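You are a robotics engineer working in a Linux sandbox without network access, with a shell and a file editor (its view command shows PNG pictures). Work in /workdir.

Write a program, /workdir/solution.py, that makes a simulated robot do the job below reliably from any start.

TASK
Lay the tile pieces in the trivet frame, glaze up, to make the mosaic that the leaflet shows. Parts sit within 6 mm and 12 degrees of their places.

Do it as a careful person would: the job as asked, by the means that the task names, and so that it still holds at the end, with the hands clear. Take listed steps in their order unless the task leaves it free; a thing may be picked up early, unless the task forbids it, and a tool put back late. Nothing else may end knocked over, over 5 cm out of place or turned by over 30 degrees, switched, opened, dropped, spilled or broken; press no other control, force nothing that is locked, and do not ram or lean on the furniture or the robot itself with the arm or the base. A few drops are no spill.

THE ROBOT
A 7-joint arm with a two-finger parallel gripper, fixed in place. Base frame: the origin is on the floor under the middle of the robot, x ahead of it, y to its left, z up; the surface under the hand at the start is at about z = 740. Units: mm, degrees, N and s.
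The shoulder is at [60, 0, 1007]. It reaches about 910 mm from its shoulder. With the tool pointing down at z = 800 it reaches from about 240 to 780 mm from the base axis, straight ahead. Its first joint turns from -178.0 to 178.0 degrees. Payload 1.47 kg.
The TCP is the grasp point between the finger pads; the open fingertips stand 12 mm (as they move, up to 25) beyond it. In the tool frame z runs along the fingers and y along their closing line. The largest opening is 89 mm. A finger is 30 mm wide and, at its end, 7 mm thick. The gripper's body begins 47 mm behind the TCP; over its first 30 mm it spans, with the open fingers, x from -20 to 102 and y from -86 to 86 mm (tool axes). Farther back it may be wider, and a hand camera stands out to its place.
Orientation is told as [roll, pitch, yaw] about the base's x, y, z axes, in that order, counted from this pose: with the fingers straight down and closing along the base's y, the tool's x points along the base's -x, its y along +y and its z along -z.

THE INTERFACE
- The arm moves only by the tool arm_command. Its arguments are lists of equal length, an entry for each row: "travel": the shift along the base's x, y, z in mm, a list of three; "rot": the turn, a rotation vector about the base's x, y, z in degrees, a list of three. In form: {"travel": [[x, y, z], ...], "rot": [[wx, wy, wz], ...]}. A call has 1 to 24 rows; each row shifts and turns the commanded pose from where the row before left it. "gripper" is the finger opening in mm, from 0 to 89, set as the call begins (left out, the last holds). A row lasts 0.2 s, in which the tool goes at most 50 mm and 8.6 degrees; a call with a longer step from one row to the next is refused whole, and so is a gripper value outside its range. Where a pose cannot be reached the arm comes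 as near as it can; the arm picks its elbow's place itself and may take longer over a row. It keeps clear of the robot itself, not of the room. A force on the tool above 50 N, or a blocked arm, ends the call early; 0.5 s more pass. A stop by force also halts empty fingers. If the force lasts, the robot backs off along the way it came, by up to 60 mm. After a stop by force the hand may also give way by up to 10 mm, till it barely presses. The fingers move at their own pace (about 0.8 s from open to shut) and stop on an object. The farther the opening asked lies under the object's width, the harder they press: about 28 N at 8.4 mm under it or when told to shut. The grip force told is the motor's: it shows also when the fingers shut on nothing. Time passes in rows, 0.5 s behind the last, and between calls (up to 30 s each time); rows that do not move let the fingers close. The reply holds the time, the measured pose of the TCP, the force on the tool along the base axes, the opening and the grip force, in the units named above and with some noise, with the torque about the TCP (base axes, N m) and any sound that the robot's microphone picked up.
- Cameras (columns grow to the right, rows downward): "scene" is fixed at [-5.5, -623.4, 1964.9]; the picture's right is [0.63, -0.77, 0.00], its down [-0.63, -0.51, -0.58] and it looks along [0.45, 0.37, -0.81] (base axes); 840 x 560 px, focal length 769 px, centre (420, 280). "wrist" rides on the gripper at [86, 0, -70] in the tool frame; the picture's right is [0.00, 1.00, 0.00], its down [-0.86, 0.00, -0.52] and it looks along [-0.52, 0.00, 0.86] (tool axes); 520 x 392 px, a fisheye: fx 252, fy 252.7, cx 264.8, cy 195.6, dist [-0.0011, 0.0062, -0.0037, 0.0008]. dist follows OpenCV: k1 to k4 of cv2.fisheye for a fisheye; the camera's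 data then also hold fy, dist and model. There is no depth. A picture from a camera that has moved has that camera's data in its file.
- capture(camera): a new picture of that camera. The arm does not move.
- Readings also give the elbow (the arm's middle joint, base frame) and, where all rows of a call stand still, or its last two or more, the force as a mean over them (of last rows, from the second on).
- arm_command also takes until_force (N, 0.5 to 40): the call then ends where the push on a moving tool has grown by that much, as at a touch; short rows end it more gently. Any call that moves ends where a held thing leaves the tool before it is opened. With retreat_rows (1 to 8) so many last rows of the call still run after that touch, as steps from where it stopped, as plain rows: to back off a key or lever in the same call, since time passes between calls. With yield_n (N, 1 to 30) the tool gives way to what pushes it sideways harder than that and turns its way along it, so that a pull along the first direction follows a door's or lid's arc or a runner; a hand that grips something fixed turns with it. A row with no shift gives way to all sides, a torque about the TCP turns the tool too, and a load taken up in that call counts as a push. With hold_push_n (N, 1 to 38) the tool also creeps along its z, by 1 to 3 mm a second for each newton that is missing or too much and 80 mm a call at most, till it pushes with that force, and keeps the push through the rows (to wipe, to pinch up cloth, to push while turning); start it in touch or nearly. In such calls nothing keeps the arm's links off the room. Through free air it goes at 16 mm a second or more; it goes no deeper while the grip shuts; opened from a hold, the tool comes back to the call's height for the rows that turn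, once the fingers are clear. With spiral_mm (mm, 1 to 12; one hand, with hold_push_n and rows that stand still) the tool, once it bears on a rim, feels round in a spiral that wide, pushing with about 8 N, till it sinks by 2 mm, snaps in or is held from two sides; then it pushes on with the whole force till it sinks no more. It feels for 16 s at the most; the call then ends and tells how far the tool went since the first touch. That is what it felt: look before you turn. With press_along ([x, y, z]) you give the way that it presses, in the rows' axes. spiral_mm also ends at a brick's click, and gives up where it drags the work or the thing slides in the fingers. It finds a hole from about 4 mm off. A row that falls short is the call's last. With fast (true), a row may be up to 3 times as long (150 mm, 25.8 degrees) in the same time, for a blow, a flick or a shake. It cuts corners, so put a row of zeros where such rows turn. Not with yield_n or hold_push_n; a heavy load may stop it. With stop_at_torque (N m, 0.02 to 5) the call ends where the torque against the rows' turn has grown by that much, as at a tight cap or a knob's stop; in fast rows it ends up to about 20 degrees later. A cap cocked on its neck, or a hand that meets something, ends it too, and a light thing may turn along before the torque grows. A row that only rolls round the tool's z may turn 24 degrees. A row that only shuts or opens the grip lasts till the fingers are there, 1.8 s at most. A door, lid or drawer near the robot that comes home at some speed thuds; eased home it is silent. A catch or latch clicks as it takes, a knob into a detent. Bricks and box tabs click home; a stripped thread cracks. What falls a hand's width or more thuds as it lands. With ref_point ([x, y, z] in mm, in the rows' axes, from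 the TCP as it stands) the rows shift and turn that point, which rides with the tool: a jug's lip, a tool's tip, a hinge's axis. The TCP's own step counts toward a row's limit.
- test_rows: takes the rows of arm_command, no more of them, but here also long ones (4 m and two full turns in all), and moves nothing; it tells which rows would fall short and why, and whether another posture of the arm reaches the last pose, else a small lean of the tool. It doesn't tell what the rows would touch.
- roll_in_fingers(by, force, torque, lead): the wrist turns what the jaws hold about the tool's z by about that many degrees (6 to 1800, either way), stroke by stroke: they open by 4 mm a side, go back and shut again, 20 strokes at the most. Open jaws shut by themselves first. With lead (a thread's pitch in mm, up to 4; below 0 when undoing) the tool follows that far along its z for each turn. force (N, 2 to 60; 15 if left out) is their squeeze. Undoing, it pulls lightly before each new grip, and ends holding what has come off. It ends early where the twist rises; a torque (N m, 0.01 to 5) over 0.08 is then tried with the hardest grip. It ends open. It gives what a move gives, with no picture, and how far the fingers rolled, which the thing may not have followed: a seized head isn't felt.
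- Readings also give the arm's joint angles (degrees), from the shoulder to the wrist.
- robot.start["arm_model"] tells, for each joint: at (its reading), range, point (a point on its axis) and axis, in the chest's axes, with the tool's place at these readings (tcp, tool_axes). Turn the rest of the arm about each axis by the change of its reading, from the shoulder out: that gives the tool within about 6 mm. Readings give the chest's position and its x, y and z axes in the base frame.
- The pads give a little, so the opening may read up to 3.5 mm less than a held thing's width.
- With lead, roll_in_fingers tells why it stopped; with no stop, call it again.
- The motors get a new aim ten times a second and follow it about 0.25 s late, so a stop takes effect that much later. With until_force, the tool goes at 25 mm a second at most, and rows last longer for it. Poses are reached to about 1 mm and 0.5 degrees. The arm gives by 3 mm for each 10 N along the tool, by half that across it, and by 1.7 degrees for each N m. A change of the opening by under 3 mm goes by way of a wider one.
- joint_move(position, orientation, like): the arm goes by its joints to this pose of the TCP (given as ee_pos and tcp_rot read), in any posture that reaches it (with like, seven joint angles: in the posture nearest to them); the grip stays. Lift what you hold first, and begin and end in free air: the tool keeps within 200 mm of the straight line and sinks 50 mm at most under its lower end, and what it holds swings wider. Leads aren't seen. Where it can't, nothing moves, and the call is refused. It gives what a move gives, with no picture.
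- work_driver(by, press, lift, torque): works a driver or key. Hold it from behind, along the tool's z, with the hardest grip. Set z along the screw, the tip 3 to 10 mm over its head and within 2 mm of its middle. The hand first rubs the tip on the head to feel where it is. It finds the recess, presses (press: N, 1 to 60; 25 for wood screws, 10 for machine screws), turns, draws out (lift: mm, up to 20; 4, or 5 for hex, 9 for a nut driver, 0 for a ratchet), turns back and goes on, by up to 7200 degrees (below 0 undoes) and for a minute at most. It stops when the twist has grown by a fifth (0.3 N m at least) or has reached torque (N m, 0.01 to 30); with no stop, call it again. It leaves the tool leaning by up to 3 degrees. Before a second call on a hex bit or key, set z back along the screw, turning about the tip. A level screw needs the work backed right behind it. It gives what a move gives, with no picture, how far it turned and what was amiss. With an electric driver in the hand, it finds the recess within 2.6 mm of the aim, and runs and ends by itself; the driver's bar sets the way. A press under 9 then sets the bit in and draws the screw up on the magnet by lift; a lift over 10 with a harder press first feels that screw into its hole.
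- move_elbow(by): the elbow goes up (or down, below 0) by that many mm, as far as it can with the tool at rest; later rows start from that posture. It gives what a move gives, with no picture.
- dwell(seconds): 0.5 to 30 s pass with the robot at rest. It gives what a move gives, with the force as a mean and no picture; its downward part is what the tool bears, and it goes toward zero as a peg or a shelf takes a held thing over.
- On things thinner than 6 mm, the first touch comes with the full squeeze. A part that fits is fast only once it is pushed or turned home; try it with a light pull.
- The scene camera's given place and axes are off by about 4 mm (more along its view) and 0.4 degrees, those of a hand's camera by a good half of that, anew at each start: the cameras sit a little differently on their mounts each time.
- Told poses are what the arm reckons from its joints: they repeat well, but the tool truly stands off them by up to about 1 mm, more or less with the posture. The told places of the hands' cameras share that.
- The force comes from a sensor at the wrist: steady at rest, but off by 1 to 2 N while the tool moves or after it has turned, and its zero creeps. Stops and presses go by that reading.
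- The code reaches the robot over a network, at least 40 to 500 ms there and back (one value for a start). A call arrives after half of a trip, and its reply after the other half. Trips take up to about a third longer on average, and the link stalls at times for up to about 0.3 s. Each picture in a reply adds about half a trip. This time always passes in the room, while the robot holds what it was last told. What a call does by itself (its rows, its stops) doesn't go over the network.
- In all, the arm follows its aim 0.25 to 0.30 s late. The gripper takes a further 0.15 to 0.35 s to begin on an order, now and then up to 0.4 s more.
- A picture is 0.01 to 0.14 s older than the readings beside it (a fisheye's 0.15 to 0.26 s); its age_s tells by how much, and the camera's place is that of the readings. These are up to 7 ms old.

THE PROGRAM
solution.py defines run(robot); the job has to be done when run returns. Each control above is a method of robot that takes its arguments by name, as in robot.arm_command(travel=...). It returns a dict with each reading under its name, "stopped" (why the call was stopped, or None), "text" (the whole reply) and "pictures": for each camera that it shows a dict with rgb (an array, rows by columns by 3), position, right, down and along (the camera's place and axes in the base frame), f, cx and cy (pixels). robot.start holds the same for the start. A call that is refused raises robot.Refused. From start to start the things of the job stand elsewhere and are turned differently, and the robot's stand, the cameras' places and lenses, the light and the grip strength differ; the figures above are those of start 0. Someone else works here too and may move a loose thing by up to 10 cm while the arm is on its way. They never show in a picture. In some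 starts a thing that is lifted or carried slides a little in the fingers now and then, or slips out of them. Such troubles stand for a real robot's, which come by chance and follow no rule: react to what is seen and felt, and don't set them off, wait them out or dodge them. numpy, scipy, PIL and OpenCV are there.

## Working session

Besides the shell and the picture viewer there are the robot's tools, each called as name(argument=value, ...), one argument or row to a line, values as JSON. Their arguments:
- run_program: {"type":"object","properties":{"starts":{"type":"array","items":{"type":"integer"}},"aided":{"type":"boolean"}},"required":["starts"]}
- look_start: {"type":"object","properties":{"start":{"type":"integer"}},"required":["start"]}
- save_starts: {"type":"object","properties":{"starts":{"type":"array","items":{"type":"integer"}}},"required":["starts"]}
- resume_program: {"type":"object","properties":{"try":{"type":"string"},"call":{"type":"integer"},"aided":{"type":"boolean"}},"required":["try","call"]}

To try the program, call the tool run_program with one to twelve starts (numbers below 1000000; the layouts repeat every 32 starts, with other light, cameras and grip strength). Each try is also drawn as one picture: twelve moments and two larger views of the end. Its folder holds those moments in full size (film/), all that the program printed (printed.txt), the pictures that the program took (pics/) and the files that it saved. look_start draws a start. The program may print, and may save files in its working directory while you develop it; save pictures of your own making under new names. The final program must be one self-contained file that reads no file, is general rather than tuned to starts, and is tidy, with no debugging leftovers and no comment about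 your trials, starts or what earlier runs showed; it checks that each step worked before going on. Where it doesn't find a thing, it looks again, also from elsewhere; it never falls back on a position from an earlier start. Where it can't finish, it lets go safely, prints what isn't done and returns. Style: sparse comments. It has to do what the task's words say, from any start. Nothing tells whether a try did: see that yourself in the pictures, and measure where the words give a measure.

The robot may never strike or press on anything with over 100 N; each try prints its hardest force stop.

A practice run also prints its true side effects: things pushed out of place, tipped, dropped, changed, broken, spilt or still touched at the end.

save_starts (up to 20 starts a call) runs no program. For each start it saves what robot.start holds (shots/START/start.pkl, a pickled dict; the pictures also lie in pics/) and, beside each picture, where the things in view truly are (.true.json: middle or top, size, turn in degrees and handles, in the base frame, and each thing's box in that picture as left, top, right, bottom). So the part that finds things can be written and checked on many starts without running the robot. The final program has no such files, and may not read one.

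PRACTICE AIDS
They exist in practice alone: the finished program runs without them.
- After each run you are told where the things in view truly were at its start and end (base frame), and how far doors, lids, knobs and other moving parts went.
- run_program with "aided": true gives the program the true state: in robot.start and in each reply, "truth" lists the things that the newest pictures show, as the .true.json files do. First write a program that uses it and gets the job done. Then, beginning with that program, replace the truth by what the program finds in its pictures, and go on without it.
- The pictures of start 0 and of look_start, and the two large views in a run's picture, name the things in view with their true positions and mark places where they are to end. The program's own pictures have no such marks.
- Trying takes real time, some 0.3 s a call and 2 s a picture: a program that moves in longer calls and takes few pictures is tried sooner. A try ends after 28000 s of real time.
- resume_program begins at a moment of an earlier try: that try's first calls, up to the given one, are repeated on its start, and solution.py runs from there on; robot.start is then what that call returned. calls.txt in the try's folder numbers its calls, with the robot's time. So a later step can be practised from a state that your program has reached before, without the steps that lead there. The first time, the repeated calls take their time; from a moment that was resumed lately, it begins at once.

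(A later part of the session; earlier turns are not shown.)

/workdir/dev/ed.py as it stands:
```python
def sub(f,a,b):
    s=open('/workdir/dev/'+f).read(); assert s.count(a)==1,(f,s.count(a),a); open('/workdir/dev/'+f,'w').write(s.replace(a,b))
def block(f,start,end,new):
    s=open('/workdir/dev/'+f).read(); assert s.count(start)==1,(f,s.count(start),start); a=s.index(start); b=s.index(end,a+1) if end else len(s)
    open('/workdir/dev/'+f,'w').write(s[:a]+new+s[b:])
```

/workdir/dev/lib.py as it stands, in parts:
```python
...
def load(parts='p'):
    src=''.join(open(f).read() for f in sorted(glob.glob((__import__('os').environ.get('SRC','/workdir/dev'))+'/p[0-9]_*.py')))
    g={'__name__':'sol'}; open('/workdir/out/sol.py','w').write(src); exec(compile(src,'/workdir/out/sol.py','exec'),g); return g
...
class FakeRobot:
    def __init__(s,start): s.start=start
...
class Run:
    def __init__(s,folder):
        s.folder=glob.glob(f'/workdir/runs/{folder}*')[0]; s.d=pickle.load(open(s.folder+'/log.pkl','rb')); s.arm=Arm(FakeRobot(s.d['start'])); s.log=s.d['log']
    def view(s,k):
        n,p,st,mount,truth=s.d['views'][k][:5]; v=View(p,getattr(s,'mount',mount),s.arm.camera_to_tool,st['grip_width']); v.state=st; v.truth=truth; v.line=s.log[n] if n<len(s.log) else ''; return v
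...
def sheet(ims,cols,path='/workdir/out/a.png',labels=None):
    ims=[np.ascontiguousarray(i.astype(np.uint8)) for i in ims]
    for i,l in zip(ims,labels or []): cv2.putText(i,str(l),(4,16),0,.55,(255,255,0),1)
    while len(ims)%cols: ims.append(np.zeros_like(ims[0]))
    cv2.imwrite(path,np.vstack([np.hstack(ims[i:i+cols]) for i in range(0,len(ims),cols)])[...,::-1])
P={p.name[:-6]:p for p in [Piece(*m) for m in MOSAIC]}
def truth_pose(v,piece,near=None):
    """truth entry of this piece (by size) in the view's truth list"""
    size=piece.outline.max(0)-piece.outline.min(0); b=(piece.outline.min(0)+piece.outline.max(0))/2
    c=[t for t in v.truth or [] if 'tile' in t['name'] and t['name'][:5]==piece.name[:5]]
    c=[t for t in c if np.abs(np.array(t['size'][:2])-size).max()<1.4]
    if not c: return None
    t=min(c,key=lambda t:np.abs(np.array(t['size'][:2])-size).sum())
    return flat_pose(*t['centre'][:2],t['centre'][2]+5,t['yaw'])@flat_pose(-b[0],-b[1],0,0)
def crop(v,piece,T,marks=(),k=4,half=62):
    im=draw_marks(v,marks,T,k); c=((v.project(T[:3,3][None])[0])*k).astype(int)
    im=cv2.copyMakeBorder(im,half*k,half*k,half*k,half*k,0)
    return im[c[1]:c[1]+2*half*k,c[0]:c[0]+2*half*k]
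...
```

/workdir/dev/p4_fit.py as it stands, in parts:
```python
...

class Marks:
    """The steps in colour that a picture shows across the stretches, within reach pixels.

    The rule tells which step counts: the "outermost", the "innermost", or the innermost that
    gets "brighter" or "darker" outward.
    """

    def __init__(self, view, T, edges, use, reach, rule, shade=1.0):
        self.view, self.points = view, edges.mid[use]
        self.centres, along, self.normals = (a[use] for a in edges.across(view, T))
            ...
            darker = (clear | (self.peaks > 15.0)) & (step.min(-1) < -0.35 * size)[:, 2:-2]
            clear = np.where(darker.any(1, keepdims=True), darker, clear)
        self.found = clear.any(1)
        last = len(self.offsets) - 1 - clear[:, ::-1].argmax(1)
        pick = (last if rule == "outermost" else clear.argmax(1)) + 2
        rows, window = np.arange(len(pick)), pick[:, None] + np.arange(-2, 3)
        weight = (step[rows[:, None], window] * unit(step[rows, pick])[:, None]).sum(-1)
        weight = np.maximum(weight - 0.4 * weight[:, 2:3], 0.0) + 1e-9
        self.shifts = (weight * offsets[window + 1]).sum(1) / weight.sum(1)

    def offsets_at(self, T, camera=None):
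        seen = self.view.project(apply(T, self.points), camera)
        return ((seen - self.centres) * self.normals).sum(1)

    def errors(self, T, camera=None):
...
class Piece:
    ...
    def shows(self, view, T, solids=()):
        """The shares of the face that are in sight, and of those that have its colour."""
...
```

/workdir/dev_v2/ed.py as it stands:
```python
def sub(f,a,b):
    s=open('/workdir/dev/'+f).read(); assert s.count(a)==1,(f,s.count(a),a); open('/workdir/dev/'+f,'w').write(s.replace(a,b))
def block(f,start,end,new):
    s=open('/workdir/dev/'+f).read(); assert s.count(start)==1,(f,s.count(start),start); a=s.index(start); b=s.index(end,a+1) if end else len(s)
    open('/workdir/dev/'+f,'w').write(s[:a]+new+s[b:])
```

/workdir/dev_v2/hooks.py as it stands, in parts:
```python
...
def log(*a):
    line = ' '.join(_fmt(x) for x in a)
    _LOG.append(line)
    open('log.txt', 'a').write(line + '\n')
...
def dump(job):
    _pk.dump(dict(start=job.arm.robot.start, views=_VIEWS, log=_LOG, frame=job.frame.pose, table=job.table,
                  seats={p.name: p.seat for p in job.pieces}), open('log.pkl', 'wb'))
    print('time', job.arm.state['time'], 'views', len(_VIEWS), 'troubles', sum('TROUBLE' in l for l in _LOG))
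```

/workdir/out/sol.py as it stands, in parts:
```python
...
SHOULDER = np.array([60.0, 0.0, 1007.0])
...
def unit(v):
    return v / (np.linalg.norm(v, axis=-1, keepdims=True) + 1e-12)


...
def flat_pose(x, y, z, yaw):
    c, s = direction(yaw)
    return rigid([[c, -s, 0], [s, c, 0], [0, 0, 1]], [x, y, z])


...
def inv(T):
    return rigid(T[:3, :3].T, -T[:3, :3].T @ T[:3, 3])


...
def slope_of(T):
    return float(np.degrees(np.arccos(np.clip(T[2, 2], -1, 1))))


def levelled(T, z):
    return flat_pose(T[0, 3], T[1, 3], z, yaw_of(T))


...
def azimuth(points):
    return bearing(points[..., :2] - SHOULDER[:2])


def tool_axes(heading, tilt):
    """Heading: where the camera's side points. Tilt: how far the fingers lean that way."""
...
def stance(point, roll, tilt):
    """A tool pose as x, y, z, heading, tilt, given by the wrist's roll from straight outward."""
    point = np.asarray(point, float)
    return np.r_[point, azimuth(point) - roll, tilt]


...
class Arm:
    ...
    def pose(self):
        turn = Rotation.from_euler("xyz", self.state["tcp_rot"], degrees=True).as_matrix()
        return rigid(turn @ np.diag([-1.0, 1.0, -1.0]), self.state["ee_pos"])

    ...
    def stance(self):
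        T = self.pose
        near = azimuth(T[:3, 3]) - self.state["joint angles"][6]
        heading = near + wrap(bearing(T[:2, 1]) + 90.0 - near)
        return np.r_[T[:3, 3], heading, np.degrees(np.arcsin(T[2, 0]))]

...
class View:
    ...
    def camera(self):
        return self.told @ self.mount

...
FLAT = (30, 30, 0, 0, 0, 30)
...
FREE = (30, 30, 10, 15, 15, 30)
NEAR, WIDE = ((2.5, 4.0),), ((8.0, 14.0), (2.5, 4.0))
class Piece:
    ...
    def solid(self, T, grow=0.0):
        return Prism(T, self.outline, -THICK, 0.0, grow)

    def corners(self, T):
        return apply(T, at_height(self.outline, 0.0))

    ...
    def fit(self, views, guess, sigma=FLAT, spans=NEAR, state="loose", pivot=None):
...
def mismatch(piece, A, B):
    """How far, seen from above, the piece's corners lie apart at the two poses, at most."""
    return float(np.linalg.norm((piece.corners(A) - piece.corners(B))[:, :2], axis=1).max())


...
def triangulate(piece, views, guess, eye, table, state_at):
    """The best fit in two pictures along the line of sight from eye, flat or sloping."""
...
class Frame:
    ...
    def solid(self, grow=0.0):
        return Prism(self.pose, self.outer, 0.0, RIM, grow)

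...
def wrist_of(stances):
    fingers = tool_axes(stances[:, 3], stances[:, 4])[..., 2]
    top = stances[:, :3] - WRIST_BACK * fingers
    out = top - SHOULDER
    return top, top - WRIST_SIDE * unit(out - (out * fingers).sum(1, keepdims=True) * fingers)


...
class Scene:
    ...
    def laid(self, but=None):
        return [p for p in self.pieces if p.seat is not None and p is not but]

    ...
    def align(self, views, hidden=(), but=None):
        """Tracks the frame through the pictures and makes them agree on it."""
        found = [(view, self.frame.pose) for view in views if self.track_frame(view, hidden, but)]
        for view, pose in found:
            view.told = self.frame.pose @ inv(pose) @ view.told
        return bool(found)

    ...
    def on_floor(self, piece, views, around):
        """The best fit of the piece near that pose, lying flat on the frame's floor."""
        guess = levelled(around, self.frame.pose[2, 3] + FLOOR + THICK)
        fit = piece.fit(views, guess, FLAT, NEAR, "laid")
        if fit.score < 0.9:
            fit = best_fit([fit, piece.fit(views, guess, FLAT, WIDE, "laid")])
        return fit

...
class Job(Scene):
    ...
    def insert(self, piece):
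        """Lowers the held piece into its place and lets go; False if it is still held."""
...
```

```bash
cd /workdir && cat > /tmp/j.py <<'E'
import sys; sys.path.insert(0,'dev')
from lib import *
np.set_printoptions(precision=0,suppress=True,linewidth=200)
def bend(stances):
    out = wrist_of(stances)[1] - SHOULDER
    span = np.clip(np.linalg.norm(out, axis=1),60,645)
    fingers = tool_axes(stances[:, 3], stances[:, 4])[..., 2]
    forearm = np.arcsin(out[:, 2] / span) - np.arccos((351.0 ** 2 + span ** 2 - 298.0 ** 2) / (2 * 351.0 * span))
    tool = np.arctan2(fingers[:, 2], (fingers[:, :2] * unit(out[:, :2])).sum(1))
    return np.degrees(forearm - tool) - 12.75
rows=[]
for n in sorted(glob.glob('runs/01[12]_*')):
    r=Run(n[5:])
    for k in range(len(r)):
        st=r.d['views'][k][2]; r.arm.state=st; j=np.array(st['joint angles']); s=r.arm.stance
        if abs(j[4])>95: continue
        rows.append((bend(s[None])[0],np.degrees(np.arctan2(np.sin(np.radians(j[5]))*np.cos(np.radians(j[4])),np.cos(np.radians(j[5])))),j[2],j[4],j[5],j[6],azimuth(s)-s[3],s[4],np.hypot(s[0]-60,s[1]),int(n.split('start')[1]),k))
rows=np.array(rows); print(len(rows), np.percentile(rows[:,0]-rows[:,1],[0,1,10,50,90,99,100]))
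print(rows[np.argsort(rows[:,1])][:25])
print(np.percentile(rows[:,5]-rows[:,6],[0,1,10,50,90,99,100]), np.percentile(rows[:,2],[0,1,10,50,90,99,100]),np.percentile(rows[:,5],[0,1,99,100]))
for t in (20,30,40,50):
    print(t,[(r,int(bend(np.array([stance((60+r,0,765),0,t)]))[0])) for r in range(400,860,50)])
E
python /tmp/j.py; grep -B8 -A8 TROUBLE runs/012_start7/log.txt | cut -c1-170
```

```text
885 [-135.   -5.   -1.   -0.    0.    0.  213.]
[[  42. -170.   94.   89.  -95. -176.  -32.   -0.  541.    5.   91.]
 [  44. -148.   95.   88.  -94. -175.  -22.    1.  568.    5.   86.]
 [  14.   14.    3.   16.   15.  -30.  -15.   16.  432.    7.  103.]
 [  14.   19.   11.   41.   25.  -69.  -28.   50.  851.    5.   63.]
 [  19.   20.   20.   31.   23.  -84.  -54.   15.  405.    6.   77.]
 [  16.   21.   10.   41.   27.  -68.  -29.   50.  852.    5.   62.]
 [  21.   21.    8.   -8.   22.    5.   -1.   15.  582.    6.   28.]
 [  15.   22.  -36.   -8.   22.   59.   32.   50.  842.   13.   42.]
 [  23.   23.   -3.   -6.   23.   17.   12.   16.  576.    9.   90.]
 [  16.   23.  -36.   -8.   23.   59.   32.   50.  842.   13.   41.]
 [  24.   24.    9.   -8.   24.    4.   -1.   15.  581.    6.   27.]
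 [  24.   25.   20.   28.   28.  -82.  -54.   15.  405.    6.   76.]
 [  25.   25.   -1.    6.   25.  -24.  -19.    6.  424.    7.   32.]
 [  25.   25.  -15.    7.   26.   -5.    0.   28.  620.    6.    9.]
 [  23.   26.   31.  -10.   26.  -33.  -24.   40.  835.   11.   16.]
 [  26.   26.  -19.    9.   26.   -7.   -0.   28.  620.    7.    2.]
 [  26.   26.   -0.    0.   26.   -0.   -0.   28.  620.    5.   12.]
 [  26.   26.   -1.    5.   26.  -23.  -18.    6.  424.    7.   33.]
 [  26.   26.   14.  -16.   27.   10.   -0.   15.  616.    6.   62.]
 [  26.   26.  -14.    6.   26.   -4.    0.   28.  619.    0.    2.]
 [  26.   26.   18.   -8.   26.    5.   -0.   28.  620.    9.    2.]
 [  26.   26.  -24.   12.   26.   -9.   -0.   28.  620.    6.    2.]
 [  26.   26.  -24.   12.   26.   -8.    0.   28.  620.   11.    2.]
 [  26.   26.   28.  -13.   27.    9.   -0.   28.  620.   14.    2.]
 [  26.   26.   28.  -13.   27.    9.   -0.   28.  620.    1.    2.]]
[-161.  -32.   -8.    1.   13.   28.   33.] [-135. -109.  -21.    2.   32.   59.   95.] [-176. -132.  128.  158.]
20 [(400, -7), (450, -3), (500, 0), (550, 5), (600, 10), (650, 16), (700, 23), (750, 32), (800, 48), (850, 48)]
30 [(400, -27), (450, -22), (500, -17), (550, -12), (600, -6), (650, 0), (700, 5), (750, 13), (800, 23), (850, 35)]
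40 [(400, -49), (450, -42), (500, -36), (550, -30), (600, -24), (650, -17), (700, -11), (750, -3), (800, 5), (850, 19)]
50 [(400, -71), (450, -62), (500, -55), (550, -48), (600, -41), (650, -34), (700, -27), (750, -20), (800, -11), (850, 0)]
  seat large green piece 0.72 drift [3.39 0.26] 0.13 free 0.25 3.67 off 1.91
  examine 6 [[0.91 528.40 -57.80 763.64 5.44]]
large green piece 643.30
  gaps [1.37 1.48 1.78]
    #view 100
  hover [529.05 -57.90 779.67 -99.28 0.00] 65.24 False 9.29 fit 0.88 True [0.14 0.25]
  there [-0.14 0.01 0.73 0.33 -0.10]
  grip -9.64 3.90 [0.46 0.91 3.83 0.33 -0.20] [-2.70 1.70 8.70]
  TROUBLE the fingers shut on nothing
large green piece 657.10
    #view 101
    #view 102
  frame 0.79 426 [0.14 -0.37] 0.52 0.12
  frame 0.81 395 [-0.49 0.41] 1.27 0.07
  update small yellow piece 1.00 [-2.39 -0.62] 0.98
  update small blue piece 1.00 [-6.19 0.27] -0.33
  update large white piece 1.00 [-3.59 0.33] 1.42
```

```bash
cd /workdir && n=$(grep -n '^small green' runs/012_start7/log.txt | head -1 | cut -d: -f1); tail -n +$n runs/012_start7/log.txt | grep -v '  frame\|there\|  grip\|  over\|gaps\|  held' | cut -c1-200 | head -80; grep 'seat large green' runs/012_start7/log.txt | head -1
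```

```text
small green piece 487.10
    #view 75
  hover [573.40 -153.17 768.81 -97.93 0.00] 44.92 True 0.12 fit 0.97 True [0.46 0.16]
    #view 76
    #view 77
  down [-0.25 0.25] 0.00 lift 5.50  [0.32 -0.04 5.44] -0.04 [0.10 0.10 -0.40]
    #view 78
    #view 79
  update small red piece 0.95 [0.07 -1.46] 0.42
  seat small green piece 0.79 drift [-1.11 0.67] 3.11 free -0.01 1.39 off 2.79
    #view 80
    #view 81
  seat large green piece 0.73 drift [-0.17 -1.23] -1.13 free 0.28 2.05 off 1.85
  seat small yellow piece 1.00 drift [0.02 -0.02] 0.54 free 0.05 1.08 off 1.74
  seat small red piece 0.84 drift [0.33 0.45] 1.74 free 0.24 2.97 off 2.35
  seat small white piece 1.00 drift [-0.06 0.13] -0.48 free 0.02 0.62 off 1.03
  seat small blue piece 0.92 drift [0.56 0.24] 0.63 free 0.01 0.48 off 1.08
  seat large white piece 1.00 drift [0.20 -0.10] 0.17 free 0.06 0.87 off 1.45
  seat small teal piece 0.88 drift [-0.14 -0.50] 0.49 free 0.07 1.74 off 0.74
  seat large yellow piece 0.93 drift [-0.12 -0.06] 0.01 free -0.00 0.29 off 1.27
  seat large teal piece 0.92 drift [0.01 0.06] 0.18 free 0.05 0.92 off 1.18
  seat large red piece 0.97 drift [-0.22 -0.09] 0.11 free 0.02 0.63 off 0.79
  seat large orange piece 1.00 drift [0.09 0.19] 0.04 free 0.01 0.62 off 0.56
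  seat small orange piece 0.97 drift [-0.01 0.10] -0.45 free 0.01 0.64 off 1.09
  seat large blue piece 1.00 drift [-0.16 0.11] -0.32 free 0.01 0.67 off 1.68
  seat small green piece 0.89 drift [0.03 -0.21] -0.46 free 0.01 0.73 off 2.39
large green piece 527.90
    #view 82
    #view 83
  seat large green piece 0.67 drift [-0.39 0.20] -0.22 free 0.22 3.38 off 1.29
  examine 8 [[0.92 527.91 -55.16 764.30 7.35]]
large green piece 534.80
  push large green piece [523.59 -39.81 762.68] [0.07 -1.00] 2.63 [528.13 -45.69 789.35 -64.91 8.00] True [0.27 0.09 -1.45 0.06 -0.10] [0.10 -0.20 0.00]
  pushed False [0.47 -6.81 0.55 -0.04 -0.10] [0.00 -0.20 -0.20]
    #view 84
    #view 85
  seat large green piece 0.83 drift [0.09 2.29] 1.79 free 0.16 2.69 off 0.42
small red piece 560.10
    #view 86
    #view 87
  seat small red piece 1.00 drift [-0.23 2.19] 0.01 free 0.00 0.27 off 0.83
    #view 88
    #view 89
  seat large green piece 0.69 drift [-0.12 -0.19] 0.44 free 0.05 1.82 off 0.62
  seat small yellow piece 1.00 drift [0.10 -0.08] -0.06 free 0.00 0.21 off 1.88
  seat small red piece 1.00 drift [0.07 -0.11] -0.00 free 0.01 0.88 off 0.88
  seat small white piece 1.00 drift [-0.08 -0.02] 0.15 free 0.02 0.46 off 1.04
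  seat small blue piece 1.00 drift [-0.11 -0.17] -0.23 free -0.00 0.31 off 1.19
  seat large white piece 1.00 drift [-0.36 0.02] -0.09 free 0.01 0.27 off 1.65
  seat small teal piece 1.00 drift [0.02 -0.03] -0.23 free 0.01 0.62 off 0.84
  seat large yellow piece 1.00 drift [0.03 -0.06] -0.13 free 0.01 0.43 off 1.15
  seat large teal piece 1.00 drift [0.10 0.01] -0.06 free 0.00 0.22 off 1.05
  seat large red piece 1.00 drift [0.08 0.04] 0.09 free 0.02 0.79 off 0.70
  seat large orange piece 1.00 drift [0.05 0.20] 0.00 free 0.03 0.81 off 0.45
  seat small orange piece 1.00 drift [0.10 -0.18] 0.11 free 0.01 0.43 off 1.04
  seat large blue piece 0.98 drift [0.02 0.02] 0.05 free 0.00 0.33 off 1.72
  seat small green piece 0.82 drift [0.18 0.08] 1.30 free 0.08 1.81 off 2.96
large green piece 570.80
    #view 90
    #view 91
  seat large green piece 0.73 drift [-0.38 0.36] 0.33 free 0.09 2.76 off 0.74
  examine 5 [[0.86 526.39 -58.38 764.44 5.17] [0.86 528.14 -57.96 763.22 3.22] [0.86 526.38 -58.36 764.36 5.08]]
large green piece 576.50
  push large green piece [508.11 -49.26 764.15] [0.97 -0.26] 2.50 [499.16 -37.62 789.35 113.73 8.00] True [-0.36 0.72 -1.55 -0.03 -0.10] [-0.10 0.10 0.30]
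  pushed False [5.74 -1.28 0.75 -0.03 -0.10] [0.00 0.10 -0.30]
    #view 92
    #view 93
  seat large green piece 0.64 drift [-1.74 -0.77] 1.61 free 0.23 2.72 off 0.56
  examine 7 [[0.88 527.49 -56.36 762.47 4.23] [0.86 527.48 -56.28 762.59 4.12] [0.89 527.05 -56.06 763.09 3.41]]
large green piece 604.70
  push large green piece [519.11 -42.28 762.32] [0.42 -0.91] 2.50 [522.20 -49.06 789.35 -65.26 8.00] True [-0.90 0.26 -1.75 0.06 -0.10] [0.00 0.20 0.40]
  pushed False [2.30 -5.64 0.25 0.06 -0.10] [0.00 0.30 -0.10]
    #view 94
    #view 95
  seat large green piece 0.81 drift [-1.88 1.48] 0.56 free 0.07 2.62 off 1.60
    #view 96
    #view 97
  seat large green piece 0.64 drift [1.21 -0.06] 0.25 free 0.11 2.26 off 0.30
  seat small yellow piece 1.00 drift [-0.02 -0.07] -0.05 free 0.00 0.01 off 1.90
  seat small red piece 1.00 drift [-0.07 0.04] 0.22 free 0.03 1.06 off 0.96
  seat large green piece 0.84 drift [-0.42 0.10] -0.05 free 0.09 2.40 off 0.59
```

```bash
cd /workdir && cat > /tmp/g.py <<'E'
import sys; sys.path.insert(0,'dev')
from lib import *
np.set_printoptions(precision=1,suppress=True,linewidth=160)
r=Run('012_start7'); p=P['large green']; ims=[]; lab=[]
for k in (80,81,82,83,90,91,92,93):
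    v=r.view(k); tp=truth_pose(v,p); T=tp.copy(); T[2,3]=r.d['frame'][2,3]+22
    f=p.fit([v],T,FLAT,NEAR,'laid')
    print(k,v.camera[:3,3]-T[:3,3],round(f.score,2),f.tried,mismatch(p,f.pose,T),tp[2,3])
    ims.append(crop(v,p,f.pose,f.marks,3,70)); lab.append(k)
sheet(ims,4,labels=lab)
E
python /tmp/g.py
```

```text
80 [  8.9 116.6 177.7] 0.72 32 1.5497852964266143 762.0
81 [-126.3   90.3  178.3] 0.66 32 1.8746955311095834 762.0
82 [-76.2  41.4 167.8] 0.66 32 1.0266498759880587 762.0
83 [ 41.5  74.5 168.6] 0.69 32 0.7120418823370258 762.0
90 [-64.7 -55.7 167.8] 0.88 32 1.0707439022753797 762.0
91 [ 62.8 -61.7 167.7] 0.78 32 1.003082256890936 762.0
92 [-54.9  85.9 132.1] 0.56 32 1.755149286375495 762.0
93 [ 47.4  61.6 128.3] 0.69 32 0.9215722645411463 762.0
```

View /workdir/out/a.png

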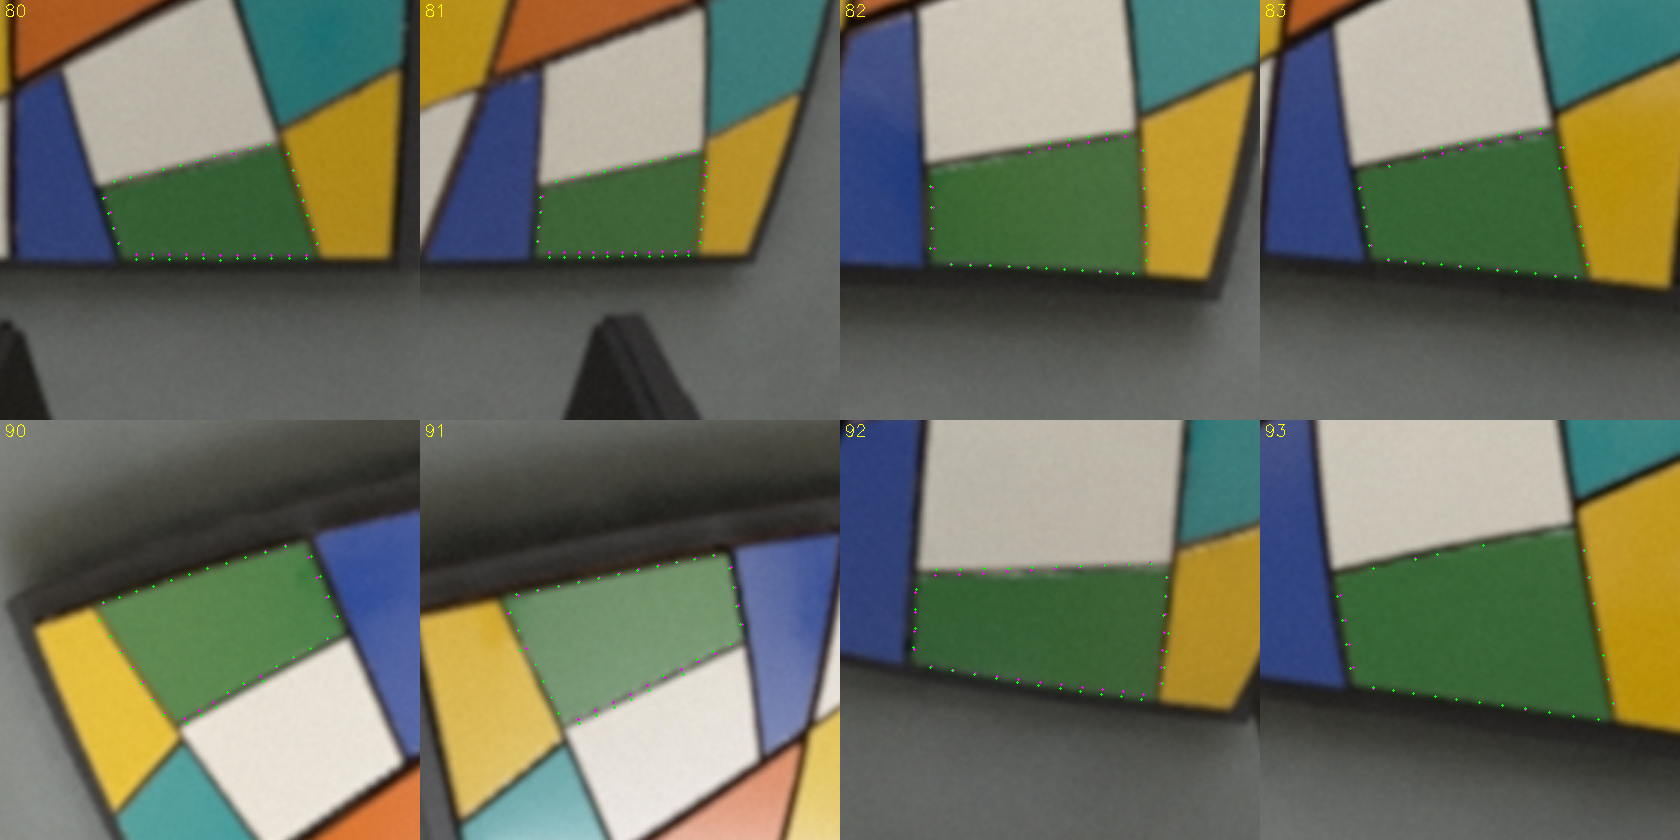

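```bash
cd /workdir && cat > /tmp/h.py <<'E'
import sys; sys.path.insert(0,'/workdir/dev')
from lib import *
import os
if not os.path.exists('/tmp/laid.pkl'):
    cases=[]
    for n in sorted(glob.glob('runs/01[12]_*')):
        r=Run(n[5:]); F=r.d['frame']
        ks=[k for k in range(10,len(r)) if r.d['views'][k][2]['grip_width']>80]
        for k in ks[-14:]:
            v=r.view(k)
            for name,p in P.items():
                tp=truth_pose(v,p)
                if tp is None or abs(tp[2,3]-762)>0.7 or mismatch(p,tp,F@p.place)>5: continue
                if p.shows(v,tp)[0]<0.95 or np.linalg.norm(tp[:3,3]-v.camera[:3,3])>260: continue
                tp[2,3]=F[2,3]+22; cases.append((n[5:],k,name,tp))
    pickle.dump(cases,open('/tmp/laid.pkl','wb'))
cases=pickle.load(open('/tmp/laid.pkl','rb')); out=[]; last=None; rng=np.random.default_rng(0)
for n,k,name,tp in cases:
    if last!=n: r=Run(n); last=n; lk=None
    if lk!=k: v=r.view(k); lk=k
    p=P[name]; g=tp@flat_pose(*rng.normal(0,.7,2),0,rng.normal(0,1))
    f=p.fit([v],g,FLAT,NEAR,'laid'); out.append((name,f.score,mismatch(p,f.pose,tp),f.merit,n,k))
s=np.array([o[1] for o in out]); e=np.array([o[2] for o in out])
print(len(out),'score pct',np.percentile(s,[0,1,5,25,50]).round(2),'merit',np.mean([o[3] for o in out]).round(3),'err pct',np.percentile(e,[50,90,97,100]).round(2))
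print({n:(round(float(np.percentile([o[1] for o in out if o[0]==n],3)),2),round(float(np.percentile([o[2] for o in out if o[0]==n],97)),1)) for n in P})
print([(o[0],round(o[1],2),o[4],o[5]) for o in sorted(out,key=lambda o:o[1])[:8]])
E
python /tmp/h.py; cp dev/p4_fit.py /tmp/p4_old.py; python - <<'E'
import sys; sys.path.insert(0,'dev')
from ed import *
sub('p4_fit.py','''        self.shifts = (weight * offsets[window + 1]).sum(1) / weight.sum(1)
''','''        self.shifts = (weight * offsets[window + 1]).sum(1) / weight.sum(1)
        if rule == "darker":
            faded = fading(profile, offsets)
            self.shifts = np.minimum(np.where(self.found, self.shifts, np.inf), faded)
            self.found = np.isfinite(self.shifts)
''')
sub('p4_fit.py','''class Marks:
''','''def fading(profile, offsets):
    """Where each colour profile has lost most of the tint that it begins with; inf if nowhere."""
    tint = profile - np.roll(profile, 1, -1)
    own = tint[:, :2].mean(1, keepdims=True)
    clear = np.abs(own) > np.maximum(18.0, 0.5 * np.abs(own).max(-1, keepdims=True))
    share = np.where(clear, tint / np.where(clear, own, 1.0), 1.0).min(-1) - 0.35
    rows, k = np.arange(len(share)), (share < 0).argmax(1)
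    back = share[rows, k] / np.minimum(share[rows, k] - share[rows, k - 1], -1e-6)
    return np.where(k > 2, offsets[k] - 0.5 * back, np.inf)


class Marks:
''')
E
python /tmp/h.py
```

```text
897 score pct [0.53 0.72 0.84 1.   1.  ] merit 0.85 err pct [0.93 1.69 2.11 3.85]
{'large green': (0.63, 2.5), 'small yellow': (0.96, 1.8), 'small red': (0.82, 2.0), 'small white': (1.0, 2.0), 'small blue': (0.7, 2.7), 'large white': (1.0, 1.9), 'small teal': (0.92, 2.0), 'large yellow': (0.99, 1.9), 'large teal': (0.94, 1.4), 'large red': (0.86, 2.3), 'large orange': (0.78, 2.1), 'small orange': (0.84, 2.1), 'large blue': (0.76, 1.9), 'small green': (0.71, 2.6)}
[('large yellow', 0.53, '012_start8', 71), ('large green', 0.56, '011_start13', 80), ('small green', 0.57, '012_start7', 101), ('small blue', 0.6, '011_start13', 40), ('small blue', 0.6, '011_start6', 53), ('large green', 0.62, '012_start7', 92), ('large green', 0.62, '012_start7', 99), ('small blue', 0.7, '011_start13', 47)]
897 score pct [0.53 0.78 0.94 1.   1.  ] merit 0.864 err pct [0.94 1.66 2.03 2.62]
{'large green': (0.82, 2.2), 'small yellow': (0.96, 1.8), 'small red': (0.91, 1.8), 'small white': (1.0, 2.0), 'small blue': (0.8, 2.0), 'large white': (1.0, 1.8), 'small teal': (0.97, 2.0), 'large yellow': (1.0, 1.9), 'large teal': (1.0, 1.4), 'large red': (0.98, 2.3), 'large orange': (0.74, 2.1), 'small orange': (0.84, 2.1), 'large blue': (0.83, 2.1), 'small green': (0.96, 2.2)}
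[('large yellow', 0.53, '012_start8', 71), ('large orange', 0.69, '011_start9', 92), ('small blue', 0.7, '011_start13', 47), ('small blue', 0.7, '011_start13', 52), ('large orange', 0.72, '011_start9', 89), ('large orange', 0.75, '011_start9', 90), ('large orange', 0.75, '011_start9', 91), ('large red', 0.76, '011_start11', 75)]
```

```bash
cd /workdir && cat > /tmp/g.py <<'E'
import sys; sys.path.insert(0,'dev')
from lib import *
ims=[]; lab=[]
for name,_,n,k in [('large yellow', 0.53, '012_start8', 71), ('large orange', 0.69, '011_start9', 92), ('small blue', 0.7, '011_start13', 47), ('small blue', 0.7, '011_start13', 52), ('large orange', 0.72, '011_start9', 89), ('large red', 0.76, '011_start11', 75)]:
    r=Run(n); p=P[name]
    v=r.view(k); tp=truth_pose(v,p); T=tp.copy(); T[2,3]=r.d['frame'][2,3]+22
    f=p.fit([v],T,FLAT,NEAR,'laid')
    ims.append(crop(v,p,f.pose,f.marks,3,66)); lab.append('%s %d %.2f'%(name,k,f.score))
sheet(ims,3,labels=lab)
E
python /tmp/g.py
```

```text
(no output)
```

View /workdir/out/a.png

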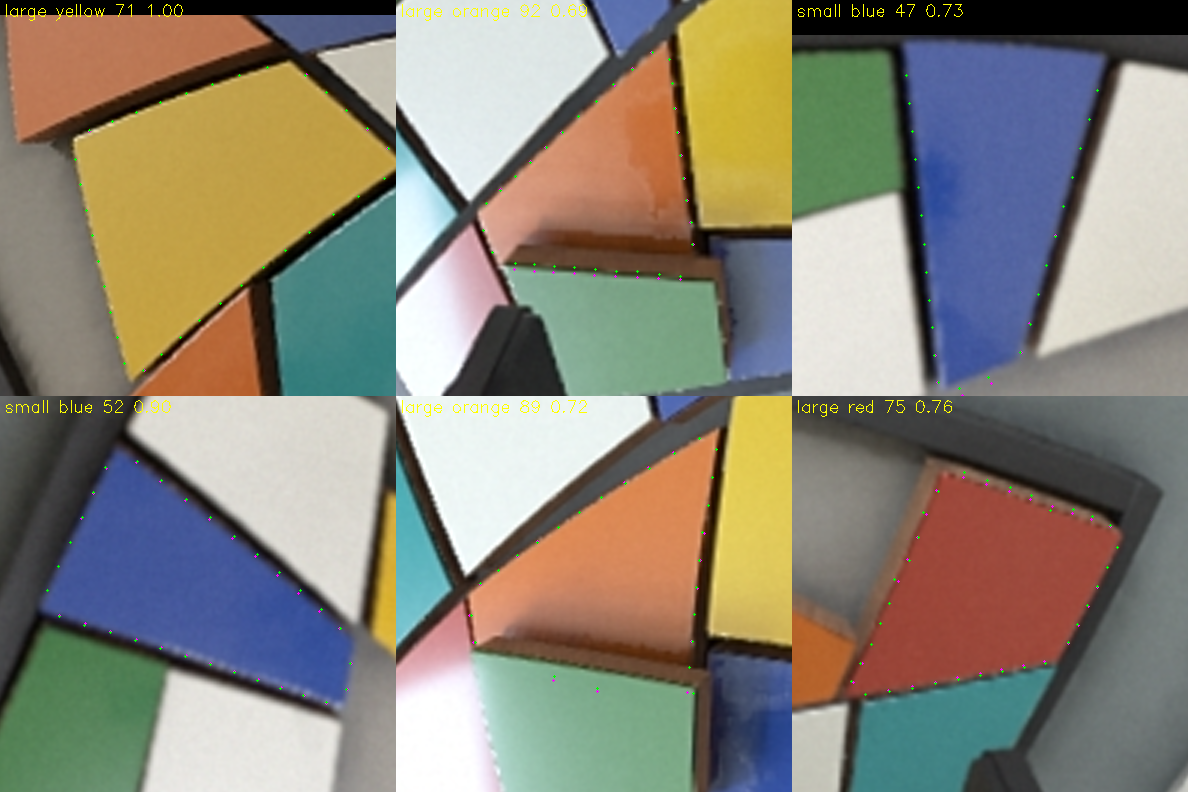

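```bash
cd /workdir && cat > /tmp/k.py <<'E'
import sys; sys.path.insert(0,'/workdir/dev')
from lib import *
G=Job.__init__.__globals__; G['log']=lambda *a:None
sel=sys.argv[1:]
for n in sel:
    r=Run(n); F=r.d['frame']; job=Job(FakeRobot(r.d['start'])); job.room.table=r.d['table']
    L=open(r.folder+'/log.txt').read().split('\n'); last=[]; seen=set()
    for i,l in enumerate(L):
        if '#view' in l: last=(last+[int(l.split()[-1])])[-2:]
        m=re.match(r'  seat (\w+ \w+) piece ([\d.]+).*free (\S+) (\S+)',l)
        if not m or float(m[2])>0.84: continue
        views=[r.view(k) for k in last]; job.frame.pose=F.copy()
        piece=[p for p in job.pieces if p.name.startswith(m[1])][0]
        for p in job.pieces:
            tp=truth_pose(views[1],p); p.seat=None
            if tp is not None and abs(tp[2,3]-762)<.7 and mismatch(p,tp,F@p.place)<5 and p is not piece: p.pose=levelled(tp,F[2,3]+22); p.seat=inv(F)@p.pose
        tp=truth_pose(views[1],piece); around=F@piece.place if tp is None else tp
        job.align(views,[piece.solid(around,2.0)])
        flat=job.on_floor(piece,views,around); free=piece.fit(views,flat.pose,FREE,(),'laid')
        rise=piece.corners(free.pose)[:,2].max()-flat.pose[2,3]
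        tri=triangulate(piece,views,around,views[0].camera[:3,3],job.table,job.state_at)
        print(n,last,m[1],'z',None if tp is None else tp[2,3],'old',m[2],m[4],'| flat %.2f gain %.2f rise %.1f | tri %.2f gain %.2f rise %.1f slope %.1f'%(flat.score,free.merit-flat.merit,rise,tri.score,tri.merit-flat.merit,piece.corners(tri.pose)[:,2].max()-flat.pose[2,3],slope_of(tri.pose)),flush=True)
E
python /tmp/k.py 011_start9 011_start13 011_start6 011_start11 > /tmp/k1.txt & python /tmp/k.py 012_start7 012_start8 012_start1 012_start0 012_start14 > /tmp/k2.txt; wait; cat /tmp/k1.txt /tmp/k2.txt
```

```text
011_start9 [12, 13] large green z 765.0 old 0.59 5.59 | flat 0.62 gain 0.38 rise 5.3 | tri 1.00 gain 0.44 rise 5.4 slope 8.0
011_start9 [18, 19] small yellow z 768.0 old 0.71 -0.31 | flat 0.62 gain 0.10 rise 1.4 | tri 1.00 gain 0.42 rise 11.7 slope 25.2
011_start9 [26, 27] small red z 766.0 old 0.48 5.53 | flat 0.50 gain 0.15 rise 4.6 | tri 0.95 gain 0.36 rise 8.4 slope 11.4
011_start9 [28, 29] small red z 766.0 old 0.57 8.25 | flat 0.55 gain 0.49 rise 7.7 | tri 1.00 gain 0.49 rise 7.7 slope 11.5
011_start9 [43, 44] large white z 767.0 old 0.58 2.41 | flat 0.55 gain 0.10 rise 2.4 | tri 1.00 gain 0.50 rise 10.5 slope 13.9
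011_start9 [55, 56] large yellow z 769.0 old 0.68 3.09 | flat 0.66 gain 0.12 rise 3.0 | tri 1.00 gain 0.37 rise 15.2 slope 15.6
011_start9 [61, 62] large teal z 769.0 old 0.52 9.59 | flat 0.50 gain 0.31 rise 9.6 | tri 0.99 gain 0.48 rise 10.6 slope 10.1
011_start9 [63, 64] large teal z 768.0 old 0.52 4.94 | flat 0.48 gain 0.22 rise 5.6 | tri 1.00 gain 0.52 rise 10.5 slope 10.7
011_start9 [88, 89] small green z 772.0 old 0.48 3.69 | flat 0.54 gain 0.01 rise -1.9 | tri 0.98 gain 0.42 rise 9.9 slope 1.7
011_start9 [90, 91] large orange z 762.0 old 0.83 1.16 | flat 0.75 gain 0.06 rise 1.0 | tri 0.88 gain 0.07 rise 1.0 slope 4.6
011_start13 [86, 87] small red z 762.0 old 0.84 1.87 | flat 0.95 gain 0.07 rise 1.4 | tri 1.00 gain 0.07 rise 1.4 slope 1.8
011_start6 [20, 21] large green z 762.0 old 0.84 1.75 | flat 1.00 gain 0.03 rise 0.7 | tri 1.00 gain 0.03 rise 0.7 slope 1.1
011_start6 [30, 31] small red z 762.0 old 0.82 2.26 | flat 0.80 gain 0.07 rise 2.4 | tri 0.93 gain 0.19 rise 2.2 slope 2.4
011_start11 [79, 80] large blue z 762.0 old 0.83 1.13 | flat 1.00 gain 0.06 rise -0.6 | tri 0.92 gain 0.07 rise -0.7 slope 1.8
011_start11 [84, 85] small green z 762.0 old 0.82 1.34 | flat 1.00 gain 0.05 rise -0.0 | tri 1.00 gain 0.05 rise -0.1 slope 1.0
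012_start7 [13, 14] large green z 762.0 old 0.84 2.40 | flat 0.83 gain 0.14 rise 1.8 | tri 1.00 gain 0.18 rise 0.6 slope 2.3
012_start7 [78, 79] small green z 762.0 old 0.79 1.39 | flat 0.89 gain 0.20 rise 0.5 | tri 0.96 gain 0.20 rise 0.5 slope 2.4
012_start7 [80, 81] large green z 762.0 old 0.73 2.05 | flat 0.98 gain -0.00 rise -0.2 | tri 0.98 gain 0.00 rise -0.1 slope 0.4
012_start7 [80, 81] small red z 762.0 old 0.84 2.97 | flat 1.00 gain 0.06 rise 1.8 | tri 1.00 gain 0.06 rise 1.7 slope 3.1
012_start7 [82, 83] large green z 762.0 old 0.67 3.38 | flat 0.97 gain -0.01 rise 0.1 | tri 0.95 gain -0.00 rise 0.1 slope 0.6
012_start7 [84, 85] large green z 762.0 old 0.83 2.69 | flat 0.97 gain 0.08 rise 0.0 | tri 1.00 gain 0.09 rise 0.0 slope 1.6
012_start7 [88, 89] large green z 762.0 old 0.69 1.82 | flat 1.00 gain 0.01 rise 0.2 | tri 1.00 gain 0.02 rise 0.2 slope 0.9
012_start7 [88, 89] small green z 762.0 old 0.82 1.81 | flat 0.98 gain 0.04 rise 0.1 | tri 1.00 gain 0.04 rise 0.1 slope 1.5
012_start7 [90, 91] large green z 762.0 old 0.73 2.76 | flat 0.97 gain 0.01 rise -0.1 | tri 0.92 gain 0.00 rise -0.1 slope 1.0
012_start7 [92, 93] large green z 762.0 old 0.64 2.72 | flat 0.98 gain 0.02 rise 0.4 | tri 0.98 gain 0.02 rise 0.4 slope 0.8
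012_start7 [94, 95] large green z 762.0 old 0.81 2.62 | flat 0.95 gain 0.09 rise 0.4 | tri 1.00 gain 0.10 rise 0.2 slope 2.1
012_start7 [96, 97] large green z 762.0 old 0.64 2.26 | flat 0.95 gain 0.01 rise 0.1 | tri 0.94 gain 0.01 rise 0.1 slope 1.6
012_start7 [98, 99] large green z 762.0 old 0.72 3.67 | flat 0.92 gain 0.02 rise -0.1 | tri 0.94 gain 0.03 rise -0.1 slope 1.2
012_start8 [33, 34] small blue z 762.0 old 0.83 1.45 | flat 0.98 gain 0.02 rise 0.4 | tri 1.00 gain 0.02 rise 0.4 slope 1.0
012_start1 [23, 24] small red z 762.0 old 0.84 1.07 | flat 0.89 gain 0.02 rise 0.5 | tri 0.91 gain 0.02 rise 0.5 slope 0.8
012_start14 [23, 24] small red z 762.0 old 0.84 1.07 | flat 0.89 gain 0.02 rise 0.5 | tri 0.91 gain 0.02 rise 0.5 slope 0.8
```

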